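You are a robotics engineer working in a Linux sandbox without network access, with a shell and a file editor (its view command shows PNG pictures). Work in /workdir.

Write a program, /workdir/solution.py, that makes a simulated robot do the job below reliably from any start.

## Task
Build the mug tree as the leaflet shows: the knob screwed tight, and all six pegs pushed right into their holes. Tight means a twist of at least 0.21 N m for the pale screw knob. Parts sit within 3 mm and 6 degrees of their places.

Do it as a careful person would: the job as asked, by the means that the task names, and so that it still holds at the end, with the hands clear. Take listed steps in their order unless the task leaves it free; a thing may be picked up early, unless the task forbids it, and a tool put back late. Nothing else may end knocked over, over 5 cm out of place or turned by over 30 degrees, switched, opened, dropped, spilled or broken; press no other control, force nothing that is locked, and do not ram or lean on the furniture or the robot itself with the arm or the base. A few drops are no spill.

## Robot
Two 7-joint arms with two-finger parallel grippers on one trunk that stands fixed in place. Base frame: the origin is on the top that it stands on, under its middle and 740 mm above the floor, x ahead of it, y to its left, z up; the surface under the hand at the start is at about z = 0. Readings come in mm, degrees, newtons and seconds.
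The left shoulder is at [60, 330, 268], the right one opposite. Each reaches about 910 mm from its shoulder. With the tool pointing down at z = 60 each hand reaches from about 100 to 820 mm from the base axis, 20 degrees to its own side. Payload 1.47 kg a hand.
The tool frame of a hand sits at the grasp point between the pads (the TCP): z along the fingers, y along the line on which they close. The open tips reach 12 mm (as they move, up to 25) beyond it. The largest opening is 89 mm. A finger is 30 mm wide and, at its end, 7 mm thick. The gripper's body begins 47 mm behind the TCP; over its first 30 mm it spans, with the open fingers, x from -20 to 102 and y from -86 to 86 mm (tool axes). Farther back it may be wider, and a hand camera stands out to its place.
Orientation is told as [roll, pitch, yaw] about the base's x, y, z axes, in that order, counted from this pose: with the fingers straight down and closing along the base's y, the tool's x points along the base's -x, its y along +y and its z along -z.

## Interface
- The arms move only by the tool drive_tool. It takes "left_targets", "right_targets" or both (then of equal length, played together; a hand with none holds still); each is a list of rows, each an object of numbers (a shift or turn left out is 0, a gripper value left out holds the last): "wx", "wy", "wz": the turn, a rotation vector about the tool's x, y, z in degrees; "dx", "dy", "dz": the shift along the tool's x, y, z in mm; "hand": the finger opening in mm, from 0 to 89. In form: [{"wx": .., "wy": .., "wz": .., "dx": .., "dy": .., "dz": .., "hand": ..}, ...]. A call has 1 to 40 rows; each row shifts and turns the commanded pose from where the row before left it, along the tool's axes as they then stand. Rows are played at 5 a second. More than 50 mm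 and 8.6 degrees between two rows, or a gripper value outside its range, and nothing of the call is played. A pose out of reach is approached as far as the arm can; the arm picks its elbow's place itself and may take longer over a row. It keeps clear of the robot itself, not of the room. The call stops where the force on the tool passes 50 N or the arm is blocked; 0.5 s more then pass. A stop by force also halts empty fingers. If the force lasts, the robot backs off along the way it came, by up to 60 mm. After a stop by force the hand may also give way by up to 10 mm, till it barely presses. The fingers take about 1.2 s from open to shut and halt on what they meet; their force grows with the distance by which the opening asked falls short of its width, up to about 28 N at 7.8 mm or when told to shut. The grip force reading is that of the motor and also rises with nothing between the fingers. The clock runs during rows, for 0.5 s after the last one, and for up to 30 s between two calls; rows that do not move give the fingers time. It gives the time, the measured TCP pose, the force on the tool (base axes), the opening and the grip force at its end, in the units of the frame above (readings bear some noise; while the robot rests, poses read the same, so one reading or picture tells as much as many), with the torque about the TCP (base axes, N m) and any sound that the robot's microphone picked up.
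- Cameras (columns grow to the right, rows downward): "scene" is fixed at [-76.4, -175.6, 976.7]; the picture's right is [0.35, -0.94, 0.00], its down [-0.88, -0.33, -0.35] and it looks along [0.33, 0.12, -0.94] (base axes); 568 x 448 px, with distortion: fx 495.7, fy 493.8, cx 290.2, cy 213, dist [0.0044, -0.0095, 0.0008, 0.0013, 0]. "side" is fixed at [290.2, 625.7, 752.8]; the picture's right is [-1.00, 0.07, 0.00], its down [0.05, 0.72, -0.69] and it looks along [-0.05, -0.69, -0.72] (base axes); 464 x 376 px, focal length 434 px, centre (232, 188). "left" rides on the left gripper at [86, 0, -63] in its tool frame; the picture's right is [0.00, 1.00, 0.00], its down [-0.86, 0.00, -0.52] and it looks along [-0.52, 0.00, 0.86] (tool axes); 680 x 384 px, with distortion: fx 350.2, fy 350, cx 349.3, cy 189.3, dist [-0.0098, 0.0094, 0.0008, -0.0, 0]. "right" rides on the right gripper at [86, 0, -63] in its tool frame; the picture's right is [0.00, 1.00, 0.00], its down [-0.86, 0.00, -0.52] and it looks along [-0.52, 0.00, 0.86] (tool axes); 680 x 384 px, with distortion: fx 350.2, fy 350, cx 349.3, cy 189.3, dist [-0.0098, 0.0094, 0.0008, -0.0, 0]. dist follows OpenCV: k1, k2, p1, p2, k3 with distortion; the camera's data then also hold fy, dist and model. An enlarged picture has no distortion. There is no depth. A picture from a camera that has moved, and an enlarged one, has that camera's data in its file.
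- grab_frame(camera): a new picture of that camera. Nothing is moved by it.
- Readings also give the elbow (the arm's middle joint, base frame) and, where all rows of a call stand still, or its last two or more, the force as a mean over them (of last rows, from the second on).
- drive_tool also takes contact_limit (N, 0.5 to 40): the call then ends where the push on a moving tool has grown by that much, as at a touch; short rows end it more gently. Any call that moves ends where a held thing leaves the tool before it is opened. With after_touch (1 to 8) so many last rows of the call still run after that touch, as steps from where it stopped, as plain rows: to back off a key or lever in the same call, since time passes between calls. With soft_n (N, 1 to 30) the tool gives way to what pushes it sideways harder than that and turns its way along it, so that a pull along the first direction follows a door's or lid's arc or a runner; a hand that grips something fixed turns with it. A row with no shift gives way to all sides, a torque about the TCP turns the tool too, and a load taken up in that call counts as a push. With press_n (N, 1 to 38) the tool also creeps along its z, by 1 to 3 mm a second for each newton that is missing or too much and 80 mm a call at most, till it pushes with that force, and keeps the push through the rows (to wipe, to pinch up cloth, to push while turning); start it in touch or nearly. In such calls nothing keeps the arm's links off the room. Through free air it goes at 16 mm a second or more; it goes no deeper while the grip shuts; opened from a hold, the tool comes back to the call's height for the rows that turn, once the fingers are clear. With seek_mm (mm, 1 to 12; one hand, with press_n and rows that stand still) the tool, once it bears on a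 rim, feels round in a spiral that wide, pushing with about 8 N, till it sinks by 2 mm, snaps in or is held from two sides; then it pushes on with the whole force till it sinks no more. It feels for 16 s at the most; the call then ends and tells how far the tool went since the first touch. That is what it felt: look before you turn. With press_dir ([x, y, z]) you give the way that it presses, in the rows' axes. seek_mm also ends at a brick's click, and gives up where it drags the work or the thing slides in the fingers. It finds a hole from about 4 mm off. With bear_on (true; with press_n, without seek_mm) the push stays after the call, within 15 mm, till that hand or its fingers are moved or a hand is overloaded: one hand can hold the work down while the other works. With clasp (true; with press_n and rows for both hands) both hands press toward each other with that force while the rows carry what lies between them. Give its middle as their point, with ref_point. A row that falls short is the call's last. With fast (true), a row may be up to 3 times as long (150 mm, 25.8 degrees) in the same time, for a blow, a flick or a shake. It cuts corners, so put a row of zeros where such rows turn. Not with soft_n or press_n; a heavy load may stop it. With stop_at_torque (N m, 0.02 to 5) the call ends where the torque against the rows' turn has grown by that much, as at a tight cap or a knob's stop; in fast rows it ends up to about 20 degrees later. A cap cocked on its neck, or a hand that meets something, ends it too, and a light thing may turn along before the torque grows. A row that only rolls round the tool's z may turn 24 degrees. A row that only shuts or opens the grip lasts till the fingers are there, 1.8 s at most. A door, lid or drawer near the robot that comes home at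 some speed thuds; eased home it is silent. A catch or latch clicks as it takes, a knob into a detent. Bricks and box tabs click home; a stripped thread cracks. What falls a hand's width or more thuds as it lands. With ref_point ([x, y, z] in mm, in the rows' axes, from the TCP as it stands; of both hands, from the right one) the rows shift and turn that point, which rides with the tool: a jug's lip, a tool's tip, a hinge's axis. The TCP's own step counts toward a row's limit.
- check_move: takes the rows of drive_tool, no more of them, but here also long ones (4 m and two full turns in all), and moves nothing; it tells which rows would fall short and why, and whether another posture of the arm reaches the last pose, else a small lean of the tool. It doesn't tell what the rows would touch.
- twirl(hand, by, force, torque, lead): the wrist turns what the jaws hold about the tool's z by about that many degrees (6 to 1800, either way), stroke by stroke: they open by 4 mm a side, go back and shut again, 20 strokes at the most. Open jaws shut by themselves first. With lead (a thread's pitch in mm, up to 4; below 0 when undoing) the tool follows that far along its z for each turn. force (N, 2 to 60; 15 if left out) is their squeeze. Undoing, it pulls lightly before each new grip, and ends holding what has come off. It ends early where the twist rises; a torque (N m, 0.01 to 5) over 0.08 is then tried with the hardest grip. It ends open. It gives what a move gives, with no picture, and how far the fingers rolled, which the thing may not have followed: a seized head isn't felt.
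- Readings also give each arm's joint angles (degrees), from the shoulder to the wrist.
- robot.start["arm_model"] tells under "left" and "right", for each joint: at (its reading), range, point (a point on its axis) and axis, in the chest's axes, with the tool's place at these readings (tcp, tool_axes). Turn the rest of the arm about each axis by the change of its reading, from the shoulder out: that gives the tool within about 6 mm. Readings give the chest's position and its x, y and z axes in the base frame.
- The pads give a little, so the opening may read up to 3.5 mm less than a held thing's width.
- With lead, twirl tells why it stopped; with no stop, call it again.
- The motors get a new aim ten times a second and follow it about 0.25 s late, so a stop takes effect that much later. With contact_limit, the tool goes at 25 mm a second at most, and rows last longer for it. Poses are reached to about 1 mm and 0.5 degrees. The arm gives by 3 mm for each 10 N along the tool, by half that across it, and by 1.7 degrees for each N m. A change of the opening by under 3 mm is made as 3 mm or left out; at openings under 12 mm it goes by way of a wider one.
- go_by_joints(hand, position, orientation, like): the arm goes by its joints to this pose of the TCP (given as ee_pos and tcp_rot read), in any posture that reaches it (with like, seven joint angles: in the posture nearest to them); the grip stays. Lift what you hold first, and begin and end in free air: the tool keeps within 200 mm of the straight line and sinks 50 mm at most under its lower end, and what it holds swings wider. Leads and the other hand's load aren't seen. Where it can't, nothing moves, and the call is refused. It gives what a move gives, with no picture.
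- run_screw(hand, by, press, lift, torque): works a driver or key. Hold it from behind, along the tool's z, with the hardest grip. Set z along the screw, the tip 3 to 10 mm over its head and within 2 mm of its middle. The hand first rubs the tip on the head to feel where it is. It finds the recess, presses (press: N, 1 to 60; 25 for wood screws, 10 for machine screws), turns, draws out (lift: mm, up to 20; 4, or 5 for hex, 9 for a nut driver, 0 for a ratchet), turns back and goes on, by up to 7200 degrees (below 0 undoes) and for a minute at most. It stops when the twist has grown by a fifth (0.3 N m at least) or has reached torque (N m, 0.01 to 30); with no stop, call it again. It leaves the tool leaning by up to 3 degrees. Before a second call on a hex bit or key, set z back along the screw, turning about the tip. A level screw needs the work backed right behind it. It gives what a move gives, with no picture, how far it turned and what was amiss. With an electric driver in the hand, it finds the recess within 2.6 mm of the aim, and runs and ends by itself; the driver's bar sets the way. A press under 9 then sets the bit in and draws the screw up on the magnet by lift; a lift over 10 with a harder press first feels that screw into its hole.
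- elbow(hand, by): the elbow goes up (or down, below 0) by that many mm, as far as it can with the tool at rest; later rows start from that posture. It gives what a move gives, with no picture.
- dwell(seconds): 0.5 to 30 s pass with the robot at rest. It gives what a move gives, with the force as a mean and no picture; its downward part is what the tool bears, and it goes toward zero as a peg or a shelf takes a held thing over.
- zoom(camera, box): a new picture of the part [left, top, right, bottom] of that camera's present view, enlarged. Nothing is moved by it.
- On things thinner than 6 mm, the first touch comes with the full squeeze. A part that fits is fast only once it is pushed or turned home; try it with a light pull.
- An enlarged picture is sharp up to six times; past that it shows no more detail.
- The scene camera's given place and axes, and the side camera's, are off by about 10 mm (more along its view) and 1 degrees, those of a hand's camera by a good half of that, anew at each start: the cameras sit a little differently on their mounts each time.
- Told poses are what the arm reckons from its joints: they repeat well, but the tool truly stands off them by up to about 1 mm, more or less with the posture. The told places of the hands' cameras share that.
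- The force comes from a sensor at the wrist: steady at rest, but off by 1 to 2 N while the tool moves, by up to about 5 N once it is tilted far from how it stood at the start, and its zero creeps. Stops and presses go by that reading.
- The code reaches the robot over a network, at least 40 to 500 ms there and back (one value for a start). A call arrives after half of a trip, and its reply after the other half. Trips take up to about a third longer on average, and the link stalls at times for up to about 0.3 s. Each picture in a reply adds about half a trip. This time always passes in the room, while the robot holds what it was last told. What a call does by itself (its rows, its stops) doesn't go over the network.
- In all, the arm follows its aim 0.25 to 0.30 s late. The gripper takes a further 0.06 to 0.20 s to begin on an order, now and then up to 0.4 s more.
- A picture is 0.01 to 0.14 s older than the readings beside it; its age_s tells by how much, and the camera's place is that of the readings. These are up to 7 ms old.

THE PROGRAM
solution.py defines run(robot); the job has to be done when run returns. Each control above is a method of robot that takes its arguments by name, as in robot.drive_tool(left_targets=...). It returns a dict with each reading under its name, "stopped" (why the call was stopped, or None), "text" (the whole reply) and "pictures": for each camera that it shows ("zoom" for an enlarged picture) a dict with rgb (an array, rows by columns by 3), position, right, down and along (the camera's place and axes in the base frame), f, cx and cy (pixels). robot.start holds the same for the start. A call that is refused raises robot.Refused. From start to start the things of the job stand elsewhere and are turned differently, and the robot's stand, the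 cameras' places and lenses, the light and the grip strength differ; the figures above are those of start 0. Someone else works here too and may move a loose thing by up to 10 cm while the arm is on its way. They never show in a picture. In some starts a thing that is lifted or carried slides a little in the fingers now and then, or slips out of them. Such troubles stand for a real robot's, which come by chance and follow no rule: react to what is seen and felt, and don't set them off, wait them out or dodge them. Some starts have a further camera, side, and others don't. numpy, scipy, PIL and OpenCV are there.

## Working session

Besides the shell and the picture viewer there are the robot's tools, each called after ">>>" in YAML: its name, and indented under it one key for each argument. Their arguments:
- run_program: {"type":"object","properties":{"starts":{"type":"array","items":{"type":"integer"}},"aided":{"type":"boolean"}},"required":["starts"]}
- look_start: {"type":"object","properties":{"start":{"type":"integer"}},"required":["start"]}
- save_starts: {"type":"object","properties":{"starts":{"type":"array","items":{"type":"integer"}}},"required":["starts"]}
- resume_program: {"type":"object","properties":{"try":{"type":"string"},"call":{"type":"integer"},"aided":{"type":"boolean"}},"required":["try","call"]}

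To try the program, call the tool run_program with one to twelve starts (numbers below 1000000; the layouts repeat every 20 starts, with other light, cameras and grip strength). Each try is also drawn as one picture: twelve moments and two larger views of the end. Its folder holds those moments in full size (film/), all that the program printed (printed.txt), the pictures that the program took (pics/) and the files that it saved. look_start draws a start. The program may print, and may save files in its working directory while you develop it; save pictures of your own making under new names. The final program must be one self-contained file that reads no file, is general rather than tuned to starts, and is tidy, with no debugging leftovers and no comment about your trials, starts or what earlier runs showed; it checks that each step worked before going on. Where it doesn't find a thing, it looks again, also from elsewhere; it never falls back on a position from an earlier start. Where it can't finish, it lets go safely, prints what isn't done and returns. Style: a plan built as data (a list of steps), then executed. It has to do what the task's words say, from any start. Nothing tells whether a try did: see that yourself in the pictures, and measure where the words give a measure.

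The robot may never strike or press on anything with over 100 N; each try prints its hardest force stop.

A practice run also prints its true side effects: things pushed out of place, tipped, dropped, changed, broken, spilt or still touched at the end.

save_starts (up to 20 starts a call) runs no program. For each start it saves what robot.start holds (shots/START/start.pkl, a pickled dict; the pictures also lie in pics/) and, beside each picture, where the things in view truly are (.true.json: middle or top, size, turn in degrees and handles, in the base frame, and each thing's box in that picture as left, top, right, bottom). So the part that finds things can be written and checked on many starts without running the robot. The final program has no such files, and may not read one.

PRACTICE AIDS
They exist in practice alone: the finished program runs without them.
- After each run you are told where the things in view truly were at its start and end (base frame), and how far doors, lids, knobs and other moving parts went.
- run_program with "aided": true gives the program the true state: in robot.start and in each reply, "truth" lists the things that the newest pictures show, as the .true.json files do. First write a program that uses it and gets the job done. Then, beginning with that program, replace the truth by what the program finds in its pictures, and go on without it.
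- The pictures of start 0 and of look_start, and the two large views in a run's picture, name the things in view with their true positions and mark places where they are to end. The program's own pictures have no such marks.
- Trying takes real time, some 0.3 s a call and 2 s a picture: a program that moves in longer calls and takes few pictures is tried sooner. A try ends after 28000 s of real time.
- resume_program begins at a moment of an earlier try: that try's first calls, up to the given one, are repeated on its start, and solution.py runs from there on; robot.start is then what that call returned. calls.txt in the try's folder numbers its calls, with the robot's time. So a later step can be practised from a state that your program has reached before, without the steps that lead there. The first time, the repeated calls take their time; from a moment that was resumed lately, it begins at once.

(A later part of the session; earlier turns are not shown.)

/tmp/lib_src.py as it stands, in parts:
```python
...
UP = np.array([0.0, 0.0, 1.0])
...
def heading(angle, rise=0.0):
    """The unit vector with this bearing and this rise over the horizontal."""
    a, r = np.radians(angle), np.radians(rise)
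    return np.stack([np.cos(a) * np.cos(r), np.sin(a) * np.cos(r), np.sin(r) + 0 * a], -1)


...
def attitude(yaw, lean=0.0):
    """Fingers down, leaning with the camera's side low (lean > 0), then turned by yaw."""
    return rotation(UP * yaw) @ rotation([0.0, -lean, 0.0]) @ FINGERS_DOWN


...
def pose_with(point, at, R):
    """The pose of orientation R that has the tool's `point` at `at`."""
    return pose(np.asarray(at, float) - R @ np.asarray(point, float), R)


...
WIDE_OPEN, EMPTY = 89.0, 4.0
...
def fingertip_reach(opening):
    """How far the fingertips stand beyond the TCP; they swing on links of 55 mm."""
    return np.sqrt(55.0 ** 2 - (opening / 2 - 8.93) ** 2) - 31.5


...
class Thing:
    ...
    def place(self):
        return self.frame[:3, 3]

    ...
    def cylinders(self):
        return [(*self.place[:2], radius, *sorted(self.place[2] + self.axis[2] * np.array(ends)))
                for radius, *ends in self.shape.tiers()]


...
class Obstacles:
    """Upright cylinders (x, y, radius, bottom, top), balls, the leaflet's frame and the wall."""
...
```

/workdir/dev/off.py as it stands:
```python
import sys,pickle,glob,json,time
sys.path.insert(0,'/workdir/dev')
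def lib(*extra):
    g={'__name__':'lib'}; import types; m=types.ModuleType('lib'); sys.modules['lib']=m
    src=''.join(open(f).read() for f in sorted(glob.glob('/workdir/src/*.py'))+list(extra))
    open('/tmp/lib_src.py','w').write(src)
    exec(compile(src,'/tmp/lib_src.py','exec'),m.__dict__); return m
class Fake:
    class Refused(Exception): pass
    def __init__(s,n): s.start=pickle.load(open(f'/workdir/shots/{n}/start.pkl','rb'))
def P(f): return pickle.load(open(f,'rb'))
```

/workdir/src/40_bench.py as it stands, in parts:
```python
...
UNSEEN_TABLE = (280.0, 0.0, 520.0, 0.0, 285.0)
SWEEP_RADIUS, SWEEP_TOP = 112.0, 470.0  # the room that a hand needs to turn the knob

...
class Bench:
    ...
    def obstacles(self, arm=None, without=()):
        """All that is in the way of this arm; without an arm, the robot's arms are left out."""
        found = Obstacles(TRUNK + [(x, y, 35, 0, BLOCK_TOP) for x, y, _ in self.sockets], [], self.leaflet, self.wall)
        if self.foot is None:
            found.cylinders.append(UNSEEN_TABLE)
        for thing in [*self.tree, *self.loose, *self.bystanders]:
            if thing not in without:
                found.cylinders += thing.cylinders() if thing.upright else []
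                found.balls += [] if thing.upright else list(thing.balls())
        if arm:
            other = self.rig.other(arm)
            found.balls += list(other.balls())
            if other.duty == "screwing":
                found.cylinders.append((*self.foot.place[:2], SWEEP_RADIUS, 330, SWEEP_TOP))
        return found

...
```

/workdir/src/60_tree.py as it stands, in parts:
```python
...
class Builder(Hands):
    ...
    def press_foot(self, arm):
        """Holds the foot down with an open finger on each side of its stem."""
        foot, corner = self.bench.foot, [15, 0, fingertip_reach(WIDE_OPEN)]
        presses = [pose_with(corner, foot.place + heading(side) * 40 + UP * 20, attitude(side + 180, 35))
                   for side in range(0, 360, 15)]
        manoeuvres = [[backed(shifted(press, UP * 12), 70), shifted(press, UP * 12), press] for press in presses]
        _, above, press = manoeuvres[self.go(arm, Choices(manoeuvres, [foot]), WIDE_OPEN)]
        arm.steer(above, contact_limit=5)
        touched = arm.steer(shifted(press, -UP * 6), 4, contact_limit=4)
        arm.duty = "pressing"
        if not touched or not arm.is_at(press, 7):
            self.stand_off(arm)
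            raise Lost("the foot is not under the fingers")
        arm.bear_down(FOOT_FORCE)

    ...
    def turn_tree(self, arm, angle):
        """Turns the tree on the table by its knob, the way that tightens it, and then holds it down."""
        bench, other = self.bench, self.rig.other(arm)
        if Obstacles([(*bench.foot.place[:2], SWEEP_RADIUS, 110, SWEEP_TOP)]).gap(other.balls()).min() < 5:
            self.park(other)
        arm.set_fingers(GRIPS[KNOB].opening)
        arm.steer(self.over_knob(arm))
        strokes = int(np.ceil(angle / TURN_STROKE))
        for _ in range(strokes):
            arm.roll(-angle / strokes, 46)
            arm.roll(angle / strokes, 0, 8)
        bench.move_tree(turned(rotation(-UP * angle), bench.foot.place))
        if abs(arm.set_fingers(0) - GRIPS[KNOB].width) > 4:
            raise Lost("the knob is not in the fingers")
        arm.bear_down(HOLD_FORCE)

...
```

```bash
cd /workdir; cat dev/x_common.py | head -80; grep -n "press" dev/x[4-7].py | head -20; cat runs/011_start1/printed.txt | tail -40
```

```text
import pickle, time
np.set_printoptions(suppress=True,linewidth=200,precision=1)
ARM1={'left': {'at': [49.02, -16.5, -11.21, 121.31, -3.3, 74.91, -140.89], 'range': [[-175.0, 175.0], [-116.0, 118.0], [-175.0, 175.0], [-3.0, 181.0], [-175.0, 175.0], [-95.0, 178.0], [-175.0, 175.0]], 'point': [[60.0, 330.0, 0.0], [60.0, 330.0, 0.0], [5.4, 392.8, 281.0], [45.5, 362.2, 295.6], [320.5, 144.3, 281.2], [320.5, 144.3, 281.2], [379.5, 96.4, 184.2]], 'axis': [[0.0, 0.0, -1.0], [0.7549, 0.6558, 0.0], [0.1863, -0.2144, -0.9588], [0.6183, 0.784, -0.0552], [-0.7492, 0.6091, 0.2603], [0.6309, 0.7759, 0.0003], [-0.0003, -0.0002, 1.0]], 'slides': [False, False, False, False, False, False, False], 'tcp': [379.6, 96.4, 34.4], 'tool_axes':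 [[-1.0, 0.0001, -0.0003], [0.0001, 1.0, 0.0002], [0.0003, 0.0002, -1.0]]}, 'right': {'at': [73.41, -44.05, -42.98, 129.26, -28.38, 86.44, -138.58], 'range': [[-175.0, 175.0], [-116.0, 118.0], [-175.0, 175.0], [-3.0, 181.0], [-175.0, 175.0], [-95.0, 178.0], [-175.0, 175.0]], 'point': [[60.0, -330.0, 0.0], [60.0, -330.0, 0.0], [1.8, -525.2, 210.6], [44.0, -509.0, 237.3], [327.6, -307.4, 284.5], [327.6, -307.4, 284.5], [384.7, -257.0, 187.6]], 'axis': [[0.0, 0.0, 1.0], [-0.9584, 0.2855, 0.0], [-0.1985, -0.6664, 0.7187], [-0.5613, 0.6784, 0.474], [0.7477, 0.6612, -0.0609], [-0.6625, 0.7491, -0.0004], [0.0011, 0.0004, -1.0]], 'slides': [False, False, False, False, False, False, False], 'tcp': [384.8, -256.9, 37.8], 'tool_axes': [[-1.0, -0.0012, -0.0011], [-0.0012, 1.0, 0.0004], [0.0011, 0.0004, -1.0]]}}
class Load:
    def __init__(s,b): s.b=np.array(b,float)
    def balls(s): return s.b
class X:
    def __init__(s,robot):
        robot.start.setdefault('arm_model',ARM1)
        s.rig=Rig(robot); s.L,s.R=s.rig.arms; s.robot=robot; s.t0=time.time(); s.truth={}; s.note(robot.start)
    def note(s,r):
        if r.get('truth'): s.last_truth=r['truth']
    def things(s,name=None):
        s.note(s.robot.grab_frame(camera='scene'))
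        return [t for t in s.last_truth if name is None or name in t['name']]
    def show(s,*names):
        T=s.things(); print('   TRUE',[(t['name'].split()[-1],*map(int,t['centre']),int(t['yaw']),t['tilt']) for t in T if any(n in t['name'] for n in names)])
    def shot(s,arm,name,P=None,size=80):
        cam=arm if isinstance(arm,str) else arm.side
        if P is None: r=s.robot.grab_frame(camera=cam)
        else:
            if isinstance(arm,str): p=s.robot.grab_frame(camera=cam)['pictures'][cam]; C=pose(p['position'],np.c_[p['right'],p['down'],p['along']]); f,c,(H,W)=p['f'],[p['cx'],p['cy']],p['rgb'].shape[:2]
            else: C=arm.pose@pose(CAMERA_PLACE,CAMERA_AXES); f,c,H,W=350,[349,189],384,680
            v=apply(inverse(C),P); uv=v[:2]/v[2]*f+c; hh=max(H/12,f*size/v[2]/2)
            box=[max(0,uv[0]-hh*W/H),max(0,uv[1]-hh),min(W,uv[0]+hh*W/H),min(H,uv[1]+hh)]
            if box[2]-box[0]<10 or box[3]-box[1]<10: print('skip',name); return
            r=s.robot.zoom(camera=cam,box=[int(v) for v in box])
        pic=list(r['pictures'].values())[0]; pic['state']={k:v for k,v in s.rig.readings.items() if k.startswith(('left_','right_'))}; pic['truth']=r.get('truth'); pic['cam']=cam
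        pickle.dump(pic,open(name+'.pkl','wb'))
    def log(s,what,arm,extra=''):
        r=s.rig.readings; print(f"{r['clock']:.0f}s {what}: {arm.side[0]} p{arm.pose[:3,3]} F{arm.force} T{r[arm.side+'_ft_torque']} o{arm.opening} g{r[arm.side+'_gripper_force']} stop={(r['stopped'] or '')[:60]}",extra,[l for l in r['text'].split('\n') if not l.startswith(('left_','right_','chest','clock','left joints','right joints','stopped'))] or '')
    def obstacles(s,T,arm,skip=()):
        o=Obstacles(list(TRUNK),[tuple(b) for b in s.rig.other(arm).balls()])
        for t in T:
            c=t['centre']; n=t['name']
            if any(norm(np.array(c[:2])-k[:2])<5 for k in skip): continue
            if 'leaflet' in n: o.leaflet=pose([c[0],c[1],0],rotation(UP*(t['yaw']+90)))@pose([-96.5,0,0])
            elif 'foot' in n: o.cylinders+=[(c[0],c[1],80,0,22),(c[0],c[1],24,0,98),(c[0],c[1],4,0,281)]
            elif 'block' in n: o.cylinders+=[(*(np.array(c)+k*26*heading(t['yaw']))[:2],65,0,28) for k in(-1,1)]
            else: o.cylinders.append((c[0],c[1],t['size'][0]/2 if not t['tilt'] else 24,*t['foot_top_z']))
        return o
    def go(s,arm,T,mans,skip=(),opening=None,costs=None):
        t=time.time(); R=Planner(arm,s.obstacles(T,arm),opening,arm.load).routes(mans,s.obstacles(T,arm,skip),costs)
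        print('  routes',len(R),'%.1fs'%(time.time()-t),[(r.choice,round(r.cost,1)) for r in R[:3]])
        for r in R[:5]:
            if arm.can_follow(np.concatenate([r.path,r.work])): break
            print('  refused',r.choice)
        arm.follow(resample(arm.aim,r.path),opening); s.log('arrived',arm,arm.joints); return mans[r.choice]
dev/x5.py:7:        r=R.call('drive_tool',right_targets=[dict(hand=0)]+rows(13,23.9),press_n=12,stop_at_torque=0.12); x.log('turn',R,R.joints[6]); x.show('foot','knob','hub')
dev/x5.py:12:        r=R.call('drive_tool',right_targets=rows(4,2)+[dict(dz=0)]*2,press_n=18); x.log('tight',R,R.joints[6]); x.show('foot','knob','hub')
dev/x5.py:20:    L.call('drive_tool',left_targets=[dict(dz=0)]*2,press_n=12,bear_on=True); x.log('press',L); x.shot(L,'holding'); x.show('foot','hub')
dev/x6.py:9:        R.call('drive_tool',right_targets=[dict(dz=0)]*5,press_n=n); x.log(f'press{n}',R,(dep(),L.pose[:3,3],L.force)); print(peg())
dev/x6.py:14:        R.call('drive_tool',right_targets=[dict(dz=0)]*4,press_n=n); x.log(f'tap{n}',R,(dep(),L.pose[:3,3],L.force)); print(peg())
dev/x6.py:23:    L.call('drive_tool',left_targets=[dict(dz=0)]*2,press_n=14); x.log('press',L)
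202s turn: r p[353.9 -29.5 312.4] err[0. 0. 0.] F[-3.6 -1.8 11.7] T[-0.14, -0.04, 0.02] o31.2 g27.9 stop=None 150.1 []
   TRUE [('foot', [354.0, -30.0, 141.0], 8.0, 0), ('hub', [354.0, -30.0, 225.0], 82.0, 0), ('hub', [354.0, -30.0, 123.0], 30.0, 0), ('knob', [354.0, -30.0, 300.0], -169.0, 0)]
212s turn: r p[353.8 -29.1 304.3] err[0. 0. 0.] F[-3.9 -1.  11.2] T[-0.1, -0.04, 0.03] o30.4 g27.7 stop=None 149.4 []
   TRUE [('foot', [354.0, -29.0, 141.0], 8.0, 0), ('hub', [354.0, -30.0, 225.0], 81.0, 0), ('hub', [354.0, -29.0, 123.0], 30.0, 0), ('knob', [354.0, -29.0, 299.0], -122.0, 0)]
221s turn: r p[353.9 -28.7 297.4] err[0. 0. 0.] F[-3.2 -1.1  9.9] T[-0.01, 0.12, 0.04] o30.4 g28.1 stop=None 149.0 []
   TRUE [('foot', [354.0, -29.0, 141.0], 8.0, 0), ('hub', [354.0, -29.0, 225.0], 81.0, 0), ('hub', [354.0, -29.0, 123.0], 30.0, 0), ('knob', [354.0, -29.0, 298.0], -71.0, 0)]
230s turn: r p[355.2 -28.  295.8] err[0. 0. 0.] F[2.  1.8 4.4] T[-0.17, 0.15, -0.02] o30.8 g27.8 stop=stopped in row 6 (right hand): the torque grew by the amount asked; the commanded pose is now the measured one -70.0 ['stopped in row 6 (right hand): the torque grew by the amount asked; the commanded pose is now the measured one']
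   TRUE [('foot', [356.0, -28.0, 141.0], 9.0, 0), ('hub', [356.0, -28.0, 225.0], 12.0, 0), ('hub', [356.0, -28.0, 123.0], 31.0, 0), ('knob', [355.0, -28.0, 298.0], -69.0, 0)]
232s tight: r p[356.4 -27.6 295.7] err[0. 0. 0.] F[-0.3 -0.9 18.9] T[-0.17, 0.44, 0.05] o30.8 g27.7 stop=None -62.5 []
   TRUE [('foot', [357.0, -28.0, 141.0], 9.0, 0), ('hub', [357.0, -28.0, 225.0], 11.0, 0), ('hub', [357.0, -28.0, 123.0], 31.0, 0), ('knob', [357.0, -28.0, 298.0], -76.0, 0)]
235s tight: r p[356.4 -27.5 295.7] err[0. 0. 0.] F[-1.2 -1.6 18.4] T[-0.11, 0.46, 0.03] o30.8 g27.9 stop=None -54.7 []
   TRUE [('foot', [357.0, -28.0, 141.0], 9.0, 0), ('hub', [357.0, -28.0, 225.0], 10.0, 0), ('hub', [357.0, -28.0, 123.0], 31.0, 0), ('knob', [357.0, -28.0, 298.0], -84.0, 0)]
237s tight: r p[356.4 -27.5 295.7] err[0. 0. 0.] F[ 0.2 -0.2 16.6] T[-0.14, 0.46, 0.02] o30.8 g28.2 stop=None -46.9 []
   TRUE [('foot', [357.0, -28.0, 141.0], 9.0, 0), ('hub', [357.0, -28.0, 225.0], 10.0, 0), ('hub', [357.0, -28.0, 123.0], 31.0, 0), ('knob', [357.0, -28.0, 298.0], -92.0, 0)]
240s free: r p[353.4 -29.4 343.6] err[0. 0. 0.] F[ 0.1  0.1 -0.4] T[-0.02, -0.01, 0.0] o45.2 g0.0 stop=None  []
  routes 1 0.0s [(0, 2.0)]
244s arrived: r p[ 328.9 -329.8  331.5] err[-1.1  0.2  1.5] F[0.1 0.3 0.2] T[-0.06, -0.01, 0.01] o45.2 g0.1 stop=None [ 10.2 -41.6  -6.6 134.9  -4.6  86.7 -44.3] []
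  routes 12 0.1s [(0, 1.6), (1, 1.6), (2, 1.6)]
248s arrived: l p[355.8 -28.6 364.7] err[-1.2 -0.6 -0.4] F[ 0.2  0.3 -0.1] T[-0.04, 0.02, 0.01] o49.7 g0.0 stop=None [ 36.4  -2.1  13.7  96.8   0.5  85.5 -69.8] []
252s hold: l p[356.3 -28.5 305.1] err[-0.7 -0.5 -0. ] F[0.3 0.1 0.1] T[-0.02, 0.03, 0.01] o30.8 g28.5 stop=None  []
254s press: l p[356.5 -28.6 305. ] err[0. 0. 0.] F[-2.9  4.1 12.7] T[0.13, 0.15, 0.02] o30.8 g28.1 stop=None  []
   TRUE [('foot', [357.0, -28.0, 141.0], 9.0, 0), ('hub', [357.0, -28.0, 225.0], 10.0, 0), ('hub', [357.0, -28.0, 123.0], 31.0, 0)]
  routes 33 0.3s [(18, 9.7), (18, 9.9), (19, 10.0)]
257s arrived: r p[ 404.  -249.5  154. ] err[-1.  -0.5  1.5] F[ 0.1 -0.1  0.1] T[0.01, -0.02, 0.01] o32.4 g0.0 stop=None [ 23.8 -16.9 -10.3 147.   -4.4  49.9 -73.1] []
262s down: r p[ 405.1 -250.    79. ] err[ 0.1 -1.   1.5] F[0.1 0.3 0.3] T[-0.05, -0.01, 0.01] o32.4 g0.0 stop=None  []
264s shut: r p[ 405.  -250.    79.2] err[ 0.  -1.   1.7] F[0.2 0.2 0.4] T[-0.04, 0.01, 0.01] o14.0 g28.3 stop=None  []
266s lifted: r p[ 404.8 -250.1  119.4] err[-0.2 -1.1  1.9] F[ 0.1  0.1 -0.2] T[-0.03, -0.01, 0.0] o14.0 g27.3 stop=None  []
[{'name': 'dark mug peg', 'centre': [404.0, -248.0, 176.0], 'size': [17.0, 17.0, 95.0], 'yaw': 56.0, 'tilt': 0, 'foot_top_z': [129.0, 224.0]}] [ 404.1 -248.1  128.6]
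  routes 5 0.1s [(12, 3.4), (13, 7.4), (14, 8.4)]
273s arrived: r p[ 356.9 -135.6  194.3] err[-0.2 -0.1  0.9] F[-0.3  1.7 -0.5] T[-0.13, 0.01, -0.05] o14.0 g27.1 stop=None [ 20.2 -24.3 -11.7 156.4  57.7  55.6 -29.5] []
271.0 90
274s pre: r p[ 357.2 -124.5  184.8] err[ 0.3 -0.5  1. ] F[-0.4  1.6 -0.3] T[-0.14, 0.0, -0.06] o14.0 g27.6 stop=None  []
279s touch: r p[ 356.6 -106.9  170.8] err[0. 0. 0.] F[0.  1.6 0. ] T[-0.13, -0.02, -0.07] o14.0 g28.3 stop=stopped in row 14 (right hand): the force on the tool changed by as much as was asked; the commanded pose now lies on the row's line, as far along as the tool got 6.5 ["stopped in row 14 (right hand): the force on the tool changed by as much as was asked; the commanded pose now lies on the row's line, as far along as the tool got"]
280s push: r p[ 356.7 -107.   170.7] err[0. 0. 0.] F[-0.5  1.1  0.3] T[-0.13, -0.02, -0.08] o14.0 g27.8 stop=stopped in row 3 (right hand): the force on the tool changed by as much as was asked; the commanded pose now lies on the row's line, as far along as the tool got (np.float64(6.5), np.float64(-0.7), array([-1.7,  1.4, 12.2])) ["stopped in row 3 (right hand): the force on the tool changed by as much as was asked; the commanded pose now lies on the row's line, as far along as the tool got"]
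282s push: r p[ 356.8 -106.9  170.7] err[0. 0. 0.] F[-0.6  1.2  0.2] T[-0.15, -0.04, -0.09] o14.0 g28.0 stop=stopped in row 3 (right hand): the force on the tool changed by as much as was asked; the commanded pose now lies on the row's line, as far along as the tool got (np.float64(6.5), np.float64(-0.8), array([-1.7,  1.4, 12.1])) ["stopped in row 3 (right hand): the force on the tool changed by as much as was asked; the commanded pose now lies on the row's line, as far along as the tool got"]
283s push: r p[ 357.  -106.9  170.7] err[0. 0. 0.] F[-0.6  1.5  0.4] T[-0.19, -0.02, -0.07] o14.0 g27.9 stop=stopped in row 3 (right hand): the force on the tool changed by as much as was asked; the commanded pose now lies on the row's line, as far along as the tool got (np.float64(6.5), np.float64(-0.9), array([-1.6,  1.4, 12.1])) ["stopped in row 3 (right hand): the force on the tool changed by as much as was asked; the commanded pose now lies on the row's line, as far along as the tool got"]
285s push: r p[ 357.1 -106.4  170.6] err[0. 0. 0.] F[-0.4  1.5  0.1] T[-0.16, -0.02, -0.08] o14.0 g28.2 stop=stopped in row 3 (right hand): the force on the tool changed by as much as was asked; the commanded pose now lies on the row's line, as far along as the tool got (np.float64(7.0), np.float64(-1.1), array([-1.5,  1.4, 12.1])) ["stopped in row 3 (right hand): the force on the tool changed by as much as was asked; the commanded pose now lies on the row's line, as far along as the tool got"]
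[{'name': 'mug tree foot', 'centre': [357.0, -28.0, 141.0], 'size': [160.0, 160.0, 281.0], 'yaw': 9.0, 'tilt': 0, 'foot_top_z': [0.0, 281.0]}, {'name': 'pale peg hub', 'centre': [357.0, -28.0, 225.0], 'size': [58.0, 58.0, 50.0], 'yaw': 12.0, 'tilt': 0, 'foot_top_z': [200.0, 250.0]}, {'name': 'dark mug peg', 'centre': [359.0, -90.0, 155.0], 'size': [17.0, 17.0, 95.0], 'yaw': -23.0, 'tilt': 50, 'foot_top_z': [116.0, 195.0]}, {'name': 'pale peg hub', 'centre': [357.0, -28.0, 123.0], 'size': [58.0, 58.0, 50.0], 'yaw': 33.0, 'tilt': 0, 'foot_top_z': [98.0, 148.0]}, {'name': 'long red spacer', 'centre': [357.0, -28.0, 174.0], 'size': [36.0, 36.0, 52.0], 'yaw': -3.0, 'tilt': 0, 'foot_top_z': [148.0, 200.0]}, {'name': 'short red collar', 'centre': [357.0, -28.0, 260.0], 'size': [36.0, 36.0, 20.0], 'yaw': 111.0, 'tilt': 0, 'foot_top_z': [250.0, 270.0]}, {'name': 'pale screw knob', 'centre': [357.0, -28.0, 298.0], 'size': [31.0, 31.0, 48.0], 'yaw': -92.0, 'tilt': 0, 'foot_top_z': [274.0, 322.0]}]
```

```bash
cd /workdir; cat dev/x6.py dev/x7.py | cut -c1-260; cat runs/012_start1/printed.txt | cut -c1-230 | tail -60
```

```text
def tz(arm): return arm.reading('ft_torque')[2]
def run(robot):
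    print('t',time.strftime('%T'))
    x=X(robot); L,R=x.L,x.R
    def rows(n,a,lead=0): return [dict(wz=a,dz=lead*a/360)]*n
    def peg(): return [(u['centre'],u['foot_top_z'],u['tilt']) for u in x.things('mug peg') if u['centre'][2]>60]
    a=-R.pose[:3,2]; p0=R.pose[:3,3]; dep=lambda:round(float((p0-R.pose[:3,3])@a),1)
    for n in (10,16,24,38):
        R.call('drive_tool',right_targets=[dict(dz=0)]*5,press_n=n); x.log(f'press{n}',R,(dep(),L.pose[:3,3],L.force)); print(peg())
    x.shot(R,'pushed',apply(R.pose,[0,0,35]),90)
    R.set_fingers(32); x.shot(L,'pushedL',apply(R.pose,[0,0,35]),120); R.move(backed(R.aim,65)); R.set_fingers(0); x.shot(R,'pre_tap')
    R.move(backed(R.aim,-40),contact_limit=4); x.log('touch',R,dep())
    for n in (20,38):
        R.call('drive_tool',right_targets=[dict(dz=0)]*4,press_n=n); x.log(f'tap{n}',R,(dep(),L.pose[:3,3],L.force)); print(peg())
    R.move(backed(R.aim,60)); x.shot(R,'after_tap',apply(R.pose,[0,0,150]),120); x.show('foot','hub','knob')
    T=x.things(); x.go(R,T,[[pose([330,-330,330],attitude(-130))]*2],opening=32)
    L.call('drive_tool',left_targets=[dict(hand=42),dict(dz=L.pose[2,3]-309)]+rows(4,-20))
    for k in range(7):
        r=L.call('drive_tool',left_targets=[dict(hand=0)]+rows(13,23.9,1.25),stop_at_torque=0.1); x.log('turn',L,L.joints[6]); x.show('foot','knob','hub')
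        if r['stopped']: break
        L.call('drive_tool',left_targets=[dict(hand=42)]+rows(13,-23.9))
    if L.joints[6]>0: L.call('drive_tool',left_targets=[dict(hand=42)]+rows(7,-23.9)+[dict(hand=0)])
    L.call('drive_tool',left_targets=[dict(dz=0)]*2,press_n=14); x.log('press',L)
    for k in range(14):
        r=L.call('drive_tool',left_targets=rows(3,4 if abs(tz(L))<.15 else 2)+[dict(dz=0)]*2); x.log('tight',L,L.joints[6]); x.show('foot','knob','hub')
        if abs(tz(L))>0.5: break
    L.call('drive_tool',left_targets=[dict(hand=42),dict(dz=L.pose[2,3]-305)]+rows(int((L.joints[6]+160)/24),-23.9)+[dict(hand=0)]); x.log('regrip',L)
    L.call('drive_tool',left_targets=[dict(dz=-2)]*2+[dict(dz=0)]*2); x.log('lift',L)
    L.call('drive_tool',left_targets=rows(8,15)+[dict(dz=0)]*2); x.log('turned',L); x.show('foot','knob','hub')
    L.call('drive_tool',left_targets=[dict(dz=2)]*4+[dict(dz=0)]*2); x.log('down',L); x.show('foot','knob','hub')
    print('t',time.strftime('%T'))
def run(robot):
    x=X(robot); L,R=x.L,x.R; T=x.things(); data=[]; rng=np.random.default_rng(int(T[0]['centre'][0]))
    def raw(arm,goal,**k):
        path=resample(arm.aim,goal[None],45); r=x.rig.call('drive_tool',**{arm.side+'_targets':rows_for(arm.aim,path)+[dict(dx=0)]*2},**k); arm.aim=goal; return r
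    def rec(arm): return dict(side=arm.side,j=arm.joints,pose=arm.pose,aim=arm.aim.copy(),F=arm.force,T=arm.reading('ft_torque'),stop=x.rig.readings['stopped'])
    def go(arm,mans,opening,costs=None):
        for r in Planner(arm,x.obstacles(T,arm),opening).routes(mans,None,costs)[:4]:
            if arm.can_follow(np.concatenate([r.path,r.work])): arm.follow(resample(arm.aim,r.path),opening); return mans[r.choice]
    for arm,s in ((R,-1),(L,1)):
        other=x.rig.other(arm); go(other,[[pose([300,-s*400,380],attitude(-s*y))]*2 for y in (60,90,120)],None)
        for lean in (0,45,-45,40):
            G=[pose_with([0,0,fingertip_reach(0)],[rng.uniform(180,480),s*rng.uniform(0,450),15*np.sin(np.radians(abs(lean)))+3],attitude(rng.uniform(0,360),lean)) for _ in range(40)]
            m=go(arm,[[shifted(g,UP*22),g] for g in G],0)
            if m is None: continue
            arm.move(shifted(m[1],UP*3)); zero=rec(arm); seq=[zero]
            for d in ([0,0,-7.5],[0,0,-9],[2.,0,-9],[-2.,0,-9],[0,2.,-9],[0,-2.,-9],[0,0,0]):
                r=raw(arm,shifted(zero['aim'],np.array(d,float))); seq.append(rec(arm))
                if r['stopped']: print('stop',r['stopped'][:60]); arm.aim=arm.pose; break
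            data.append(seq); k=min(2,len(seq)-1); print(arm.side,lean,seq[k]['F'],(seq[k]['pose']-seq[k]['aim'])[:3,3]); arm.move(shifted(arm.aim,UP*110))
    pickle.dump((data,dict(robot.start)),open('comp.pkl','wb'))
    f=np.array([330.,0,150]); go(R,[[pose([300,-400,380],attitude(-y))]*2 for y in (60,90,120)],None)
    T=[t for t in T if 'leaf' in t['name']]
    for yaw in (-120,-75):
        h=pose_with([0,0,fingertip_reach(31)],f+UP*282,attitude(yaw)); m=go(L,[[h,h]],31)
        if m is None: print('no hold',yaw); continue
        for az in (-120,):
            a=heading(az,40); out=[]
            for roll in (0,30,-30,90,-90):
                Rr=attitude(az+180,50)@rotation(UP*roll); mouth=f+heading(az)*29+UP*230.5
                g=[pose_with([0,0,fingertip_reach(14)+44],mouth+a*d,Rr) for d in (70,-23)]
                m=go(R,[[g[0],g[0]]],14)
                if m is None: out.append((roll,'unreached')); continue
                P_=Planner(R,Obstacles([],[tuple(b) for b in L.balls()]),14); w=line(g[0],g[1],10)[None]; post,_=R.linkage.follow(R.joints,w)
                t=robot.check_move(right_targets=rows_for(R.aim,w[0]))['text']
                out.append((roll,round(float(P_.gaps(w,post,P_.obstacles).min())),t[:110] if 'fall short' in t else 'ok'))
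            print(yaw,out)
    t=x.rig.readings['clock']; r=L.call('drive_tool',left_targets=[dict(wz=-24*np.sign(-L.joints[6]),dx=.2)]*6,fast=True); print('fast',r['clock']-t,r['stopped'],L.joints)
    go(L,[[pose([300,400,380],attitude(90))]*2],None); t=x.rig.readings['clock']; j=L.joints.copy()
    r=L.call('go_by_joints',hand='left',position=[300,400,380],orientation=[0,0,90],like=[float(v) for v in j+[20,0,-20,0,0,0,0]]); print('joints',r['clock']-t,j,L.joints)
287s press10: r p[356.1 -95.9 161.5] F[-0.5  2.3  1.1] T[-0.05, -0.02, -0.07] o14.0 g27.8 stop= (14.1, array([357. , -28.8, 305.1]), array([-1.4,  1.2, 12. ])) 
[([358.0, -79.0, 146.0], [107.0, 186.0], 50)]
289s press16: r p[359.5 -92.3 158.9] F[ -3.9 -11.3  13.9] T[-0.01, 0.08, 0.05] o14.0 g27.9 stop= (18.4, array([357.1, -28.7, 305. ]), array([-1.3,  1.6, 12. ])) 
[([361.0, -76.0, 144.0], [105.0, 184.0], 50)]
291s press24: r p[361.  -87.7 155.2] F[ -0.6 -11.1  13.9] T[-0.09, -0.04, -0.1] o14.0 g27.8 stop= (24.3, array([357.1, -28.5, 305. ]), array([-1.5,  2. , 12.2])) 
[([362.0, -76.0, 144.0], [105.0, 184.0], 50)]
293s press38: r p[362.8 -77.8 150. ] F[ -4.4 -20.8  28. ] T[0.21, 0.07, 0.03] o14.0 g27.9 stop= (35.2, array([359.1, -24.8, 304.9]), array([-0.8, 10. , 12.1])) 
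[]
301s touch: r p[ 357.  -117.3  179.4] F[0.2 1.  0.3] T[-0.09, -0.04, -0.1] o16.4 g28.3 stop=stopped in row 1 (right hand): the force on the tool changed -13.8 
303s tap20: r p[ 361.4 -115.1  179.2] F[ -0.3 -13.4  14.4] T[-0.05, -0.13, -0.15] o16.4 g27.7 stop= (-12.1, array([359. , -25.3, 305. ]), array([-0.8,  9.2, 11.8])) 
[([366.0, -73.0, 144.0], [105.0, 182.0], 52)]
305s tap38: r p[ 361.8 -102.6  168.6] F[  1.  -12.4  14.6] T[-0.11, -0.11, -0.17] o15.6 g27.5 stop= (4.3, array([359. , -25.2, 305. ]), array([-0.8,  9.1, 11.4])) 
[([367.0, -73.0, 144.0], [105.0, 182.0], 52)]
   TRUE [('foot', 359, -25, 141, 8, 0), ('hub', 359, -26, 225, 16, 0), ('hub', 359, -25, 123, 36, 0), ('knob', 359, -26, 298, -92, 0)]
  routes 3 0.1s [(0, 1.8), (0, 2.3), (0, 3.0)]
311s arrived: r p[ 331.7 -329.5  331. ] F[ 0.   0.1 -0.1] T[-0.03, -0.03, 0.0] o31.6 g0.1 stop= [ 12.6 -41.3  -8.2 134.7  -5.6  86.3 -43.7] 
319s turn: l p[355.2 -27.7 300.4] F[-0.6  0.9  3.1] T[-0.06, -0.06, 0.01] o30.4 g28.0 stop= -175.4 ['left hand out of reach, approached as far as the arm can: row 12 (row 12: joint 1, 7 at its end (1 is at the shoulder); short by 
   TRUE [('foot', 355, -28, 141, -20, 0), ('hub', 355, -28, 225, -13, 0), ('hub', 355, -28, 123, 8, 0)]
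330s turn: l p[354.5 -28.4 299.7] F[ 1.7 -2.   2. ] T[0.01, -0.02, -0.02] o30.8 g27.7 stop= -175.4 
   TRUE [('foot', 355, -29, 141, -29, 0), ('hub', 355, -29, 225, -21, 0), ('hub', 355, -29, 123, 0, 0)]
339s turn: l p[354.9 -28.3 298.4] F[ 1.  -2.8  1.6] T[-0.07, -0.01, 0.01] o30.0 g27.8 stop= -175.6 
   TRUE [('foot', 355, -31, 141, -46, 0), ('hub', 355, -30, 225, -38, 0), ('hub', 355, -31, 123, -17, 0)]
349s turn: l p[354.8 -27.6 296.3] F[-0.1 -0.2 -0.1] T[-0.01, 0.04, -0.12] o30.4 g27.9 stop=stopped in row 14 (left hand): the torque grew by the amount -158.5 
   TRUE [('foot', 355, -29, 141, -88, 0), ('hub', 355, -29, 225, -81, 0), ('hub', 355, -29, 123, -60, 0)]
350s press: l p[354.8 -27.6 296.3] F[-0.5  2.1 15.4] T[0.03, 0.0, -0.11] o30.4 g28.2 stop=  
352s tight: l p[355.2 -28.  295.2] F[-0.7  1.8 13.7] T[-0.04, 0.03, 0.14] o30.0 g28.1 stop= -169.4 
   TRUE [('foot', 355, -29, 141, -88, 0), ('hub', 355, -29, 225, -81, 0), ('hub', 355, -29, 123, -60, 0)]
354s tight: l p[355.2 -27.8 294.9] F[ 2.2 -2.4 13.9] T[-0.04, -0.07, 0.23] o30.0 g27.7 stop= -174.9 ['left hand out of reach, approached as far as the arm can: row 3 (row 3: joint 1, 7 at its end (1 is at the shoulder); short by 1
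   TRUE [('foot', 355, -29, 141, -88, 0), ('hub', 355, -29, 225, -81, 0), ('hub', 355, -29, 123, -60, 0)]
356s tight: l p[353.2 -27.1 295.4] F[ 5.1 -3.5 15.8] T[-0.06, -0.1, 0.04] o30.0 g27.9 stop= -175.3 
   TRUE [('foot', 354, -29, 141, -89, 0), ('hub', 353, -28, 225, -82, 0), ('hub', 354, -29, 123, -61, 0)]
357s tight: l p[351.8 -26.6 295.6] F[ 4.8 -4.3 15.9] T[-0.12, -0.1, 0.03] o30.0 g27.9 stop= -175.7 ['left hand out of reach, approached as far as the arm can: row 1 (row 1: joint 1, 7 at its end (1 is at the shoulder); short by 1.
   TRUE [('foot', 353, -29, 141, -90, 1), ('hub', 352, -28, 226, -82, 1), ('hub', 353, -29, 124, -62, 1)]
358s tight: l p[350.1 -26.2 295.9] F[ 5.  -4.1 16.8] T[-0.01, -0.05, 0.03] o30.0 g27.5 stop= -175.5 ['left hand out of reach, approached as far as the arm can: row 1 (row 1: joint 1, 7 at its end (1 is at the shoulder); short by 1
   TRUE [('foot', 352, -29, 142, -90, 1), ('hub', 351, -28, 226, -82, 1), ('hub', 352, -29, 124, -62, 1)]
360s tight: l p[348.9 -25.8 296.2] F[ 5.8 -3.7 18.5] T[-0.1, -0.12, 0.03] o30.0 g28.0 stop= -175.3 ['left hand out of reach, approached as far as the arm can: row 1 (row 1: joint 1, 7 at its end (1 is at the shoulder); short by 1.
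   TRUE [('foot', 351, -28, 142, -90, 1), ('hub', 350, -27, 226, -83, 1), ('hub', 351, -29, 124, -62, 1)]
361s tight: l p[348.  -25.4 296.3] F[ 6.  -4.1 18.3] T[-0.14, -0.23, 0.05] o30.0 g28.0 stop= -175.3 ['left hand out of reach, approached as far as the arm can: row 1 (row 1: joint 1, 7 at its end (1 is at the shoulder); short by 1
   TRUE [('foot', 350, -28, 142, -90, 1), ('hub', 349, -27, 226, -83, 1), ('hub', 351, -28, 125, -62, 1)]
362s tight: l p[347.2 -24.8 296.6] F[ 5.8 -4.  19.2] T[-0.07, -0.17, 0.07] o30.0 g28.1 stop= -175.3 ['left hand out of reach, approached as far as the arm can: row 1 (row 1: joint 1, 7 at its end (1 is at the shoulder); short by 1
   TRUE [('foot', 350, -28, 142, -90, 1), ('hub', 348, -27, 227, -83, 1), ('hub', 350, -28, 125, -62, 1)]
364s tight: l p[345.6 -24.2 297. ] F[ 6.2 -3.8 19.9] T[-0.15, -0.24, 0.03] o30.0 g27.1 stop= -175.2 ['left hand out of reach, approached as far as the arm can: row 1 (row 1: joint 1, 7 at its end (1 is at the shoulder); short by 1
   TRUE [('foot', 349, -28, 143, -91, 2), ('hub', 347, -26, 227, -83, 2), ('hub', 349, -28, 125, -62, 2)]
365s tight: l p[345.  -24.1 296.8] F[ 5.7 -4.8 19.9] T[-0.16, -0.24, 0.03] o30.0 g28.1 stop= -175.7 ['left hand out of reach, approached as far as the arm can: row 1 (row 1: joint 1, 7 at its end (1 is at the shoulder); short by 1
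   TRUE [('foot', 348, -28, 143, -91, 2), ('hub', 346, -26, 227, -84, 2), ('hub', 348, -28, 125, -63, 2)]
366s tight: l p[344.1 -23.7 297.1] F[ 6.6 -4.6 21.8] T[-0.13, -0.32, 0.02] o30.0 g27.5 stop= -175.6 ['left hand out of reach, approached as far as the arm can: row 1 (row 1: joint 1, 7 at its end (1 is at the shoulder); short by 1
   TRUE [('foot', 348, -28, 143, -91, 2), ('hub', 346, -26, 227, -84, 2), ('hub', 348, -28, 125, -63, 2)]
368s tight: l p[342.7 -23.1 297.4] F[ 6.8 -4.5 21.1] T[-0.15, -0.33, 0.06] o30.0 g27.6 stop= -175.2 ['left hand out of reach, approached as far as the arm can: row 1 (row 1: joint 1, 7 at its end (1 is at the shoulder); short by 1
   TRUE [('foot', 347, -28, 143, -91, 2), ('hub', 344, -26, 228, -84, 2), ('hub', 347, -28, 126, -63, 2)]
369s tight: l p[341.1 -22.8 297.4] F[ 6.9 -4.3 21.3] T[-0.21, -0.58, 0.01] o30.0 g28.0 stop= -175.6 ['left hand out of reach, approached as far as the arm can: row 1 (row 1: joint 1, 7 at its end (1 is at the shoulder); short by 1
   TRUE [('foot', 346, -28, 143, -92, 2), ('hub', 343, -25, 228, -84, 2), ('hub', 346, -28, 126, -64, 2)]
370s tight: l p[340.4 -22.4 297.6] F[ 7.2 -4.1 22.9] T[-0.11, -0.48, 0.03] o30.0 g27.7 stop= -175.5 ['left hand out of reach, approached as far as the arm can: row 1 (row 1: joint 1, 7 at its end (1 is at the shoulder); short by 1
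   TRUE [('foot', 345, -27, 144, -92, 2), ('hub', 342, -25, 228, -84, 2), ('hub', 346, -28, 126, -64, 2)]
374s regrip: l p[338.7 -20.9 298. ] F[ 4.9 -1.9 11.4] T[-0.09, -0.24, 0.02] o30.0 g28.1 stop=  
376s lift: l p[338.2 -21.  298. ] F[ 3.7 -1.7  3.6] T[-0.18, -0.33, 0.03] o30.0 g27.7 stop=  
377s turned: l p[338.2 -21.  297.9] F[ 3.7 -1.8  3.5] T[-0.26, -0.34, 0.05] o30.0 g27.5 stop=  ['left hand out of reach, approached as far as the arm can: row 1 (row 1: joint 1, 7 at its end (1 is at the shoulder); short by 1.0 mm
   TRUE [('foot', 343, -29, 144, -92, 2), ('hub', 340, -28, 228, -84, 2), ('hub', 344, -29, 126, -64, 2)]
379s down: l p[338.5 -21.  297.7] F[ 6.5 -1.3 18.7] T[0.04, -0.12, 0.04] o30.0 g28.1 stop=  
   TRUE [('foot', 343, -29, 143, -92, 2), ('hub', 340, -28, 228, -84, 2), ('hub', 344, -29, 126, -64, 2)]
t 01:01:03
```

```bash
cd /workdir; cat runs/013_start1/printed.txt | cut -c1-230 | tail -30;  cat runs/014_start1/printed.txt | cut -c1-200 | tail -10; grep -n "screw\|knob\|tight" -i runs/012_start1/*.txt | cut -c1-300 | tail -8; ls runs/012_start1
```

```text
right 0 [-13.6  -5.4  34.5] [-0.5  0.8  9. ]
right -45 [-5.7  0.5 32.4] [-0.1  0.   8.1]
left 0 [-8.4  4.4 19.7] [-0.2 -0.4  8.7]
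stop stopped in row 2 (left hand): the force on the tool passed i
Traceback (most recent call last):
  File "solution.py", line 1140, in run
    data.append(seq); print(arm.side,lean,seq[2]['F'],(seq[2]['pose']-seq[2]['aim'])[:3,3]); arm.move(shifted(arm.aim,UP*110))
                                          ~~~^^^
IndexError: list index out of range
right 0 [-7.1 -1.5 18.5] [0.  0.9 5.1]
right -45 [-3.1  0.7 18.4] [0.4 0.3 3.8]
left 0 [-3.6  0.4  9.3] [-0.  -0.6  4.6]
left -45 [-4.   0.1 11.8] [1.1 0.1 4.2]
-120 [(0, 35, 'ok'), (30, 33, 'ok'), (-30, 'unreached'), (90, 34, 'ok'), (-90, 'unreached')]
-75 [(0, 28, 'ok'), (30, 24, 'ok'), (-30, 'unreached'), (90, 24, 'ok'), (-90, 'unreached')]
fast 2.299999999999997 None [-24.7 -13.4  63.1  84.3  12.2 101.7   0.9]
joints 1.4000000000000057 [ -16.2  -43.2   -0.2  127.8    0.    95.5 -106. ] [  2.2 -43.9 -10.6 127.3  -7.3  96.  -96.3]
runs/012_start1/printed.txt:39:361s tight: l p[348.  -25.4 296.3] F[ 6.  -4.1 18.3] T[-0.14, -0.23, 0.05] o30.0 g28.0 stop= -175.3 ['left hand out of reach, approached as far as the arm can: row 1 (row 1: joint 1, 7 at its end (1 is at the shoulder); short by 1.0 mm and 4.0 degrees)']
runs/012_start1/printed.txt:41:362s tight: l p[347.2 -24.8 296.6] F[ 5.8 -4.  19.2] T[-0.07, -0.17, 0.07] o30.0 g28.1 stop= -175.3 ['left hand out of reach, approached as far as the arm can: row 1 (row 1: joint 1, 7 at its end (1 is at the shoulder); short by 1.0 mm and 4.0 degrees)']
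runs/012_start1/printed.txt:43:364s tight: l p[345.6 -24.2 297. ] F[ 6.2 -3.8 19.9] T[-0.15, -0.24, 0.03] o30.0 g27.1 stop= -175.2 ['left hand out of reach, approached as far as the arm can: row 1 (row 1: joint 1, 7 at its end (1 is at the shoulder); short by 1.0 mm and 4.0 degrees)']
runs/012_start1/printed.txt:45:365s tight: l p[345.  -24.1 296.8] F[ 5.7 -4.8 19.9] T[-0.16, -0.24, 0.03] o30.0 g28.1 stop= -175.7 ['left hand out of reach, approached as far as the arm can: row 1 (row 1: joint 1, 7 at its end (1 is at the shoulder); short by 1.0 mm and 4.0 degrees)']
runs/012_start1/printed.txt:47:366s tight: l p[344.1 -23.7 297.1] F[ 6.6 -4.6 21.8] T[-0.13, -0.32, 0.02] o30.0 g27.5 stop= -175.6 ['left hand out of reach, approached as far as the arm can: row 1 (row 1: joint 1, 7 at its end (1 is at the shoulder); short by 1.0 mm and 4.0 degrees)']
runs/012_start1/printed.txt:49:368s tight: l p[342.7 -23.1 297.4] F[ 6.8 -4.5 21.1] T[-0.15, -0.33, 0.06] o30.0 g27.6 stop= -175.2 ['left hand out of reach, approached as far as the arm can: row 1 (row 1: joint 1, 7 at its end (1 is at the shoulder); short by 1.0 mm and 4.0 degrees)']
runs/012_start1/printed.txt:51:369s tight: l p[341.1 -22.8 297.4] F[ 6.9 -4.3 21.3] T[-0.21, -0.58, 0.01] o30.0 g28.0 stop= -175.6 ['left hand out of reach, approached as far as the arm can: row 1 (row 1: joint 1, 7 at its end (1 is at the shoulder); short by 1.0 mm and 4.0 degrees)']
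runs/012_start1/printed.txt:53:370s tight: l p[340.4 -22.4 297.6] F[ 7.2 -4.1 22.9] T[-0.11, -0.48, 0.03] o30.0 g27.7 stop= -175.5 ['left hand out of reach, approached as far as the arm can: row 1 (row 1: joint 1, 7 at its end (1 is at the shoulder); short by 1.0 mm and 4.0 degrees)']
after_tap.pkl
calls.txt
film
film.png
pics
pre_tap.pkl
printed.txt
pushed.pkl
pushedL.pkl
solution.py
```

```bash
cd /workdir; python3 - <<'E'
import re
p='src/60_tree.py'; s=open(p).read()
s=s.replace('''        foot, corner = self.bench.foot, [15, 0, fingertip_reach(WIDE_OPEN)]
        presses = [pose_with(corner, foot.place + heading(side) * 40 + UP * 20, attitude(side + 180, 35))
                   for side in range(0, 360, 15)]
''','''        foot = self.bench.foot
        presses = [pose_with([15 * np.sign(lean), 0, fingertip_reach(WIDE_OPEN)],
                             foot.place + heading(side) * 40 + UP * 20, attitude(side + 180, lean))
                   for lean in (35, 43) for side in range(0, 360, 15)]
''')
s=s.replace('''attitude(side + 180, lean))
                   for lean in (35, 43)''','''attitude(side + 180 * (lean > 0), lean))
                   for lean in (35, 43, -70)''')
s=s.replace("Obstacles([(*bench.foot.place[:2], SWEEP_RADIUS, 110, SWEEP_TOP)])","Obstacles([(*bench.foot.place[:2], 112, 110, 450)])")
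open(p,'w').write(s)
p='src/40_bench.py'; s=open(p).read()
s=s.replace("SWEEP_RADIUS, SWEEP_TOP = 112.0, 470.0  # the room that a hand needs to turn the knob","SWEEP = [(112, 345, 408), (72, 310, 450)]  # the room that a hand needs to turn the knob: radius, bottom, top")
s=s.replace("found.cylinders.append((*self.foot.place[:2], SWEEP_RADIUS, 330, SWEEP_TOP))","found.cylinders += [(*self.foot.place[:2], *tier) for tier in SWEEP]")
open(p,'w').write(s)
E
python3 dev/fake.py 1
```

```text
== layout 1 
knob tight: the foot is not under the fingers
knob tight: the foot is not under the fingers
knob tight: the foot is not under the fingers
The mug tree is built.
   [28, 63, 100, 139, 166, 210, 467, 530, 583, 636, 686, 739, 792, 800] calls 472 pics 102 gap (4.1, 'right ball7 t=520') j3 128 pegerr [0.5 0.5 0.5 0.4 0.3 0.5] cpu 50
```

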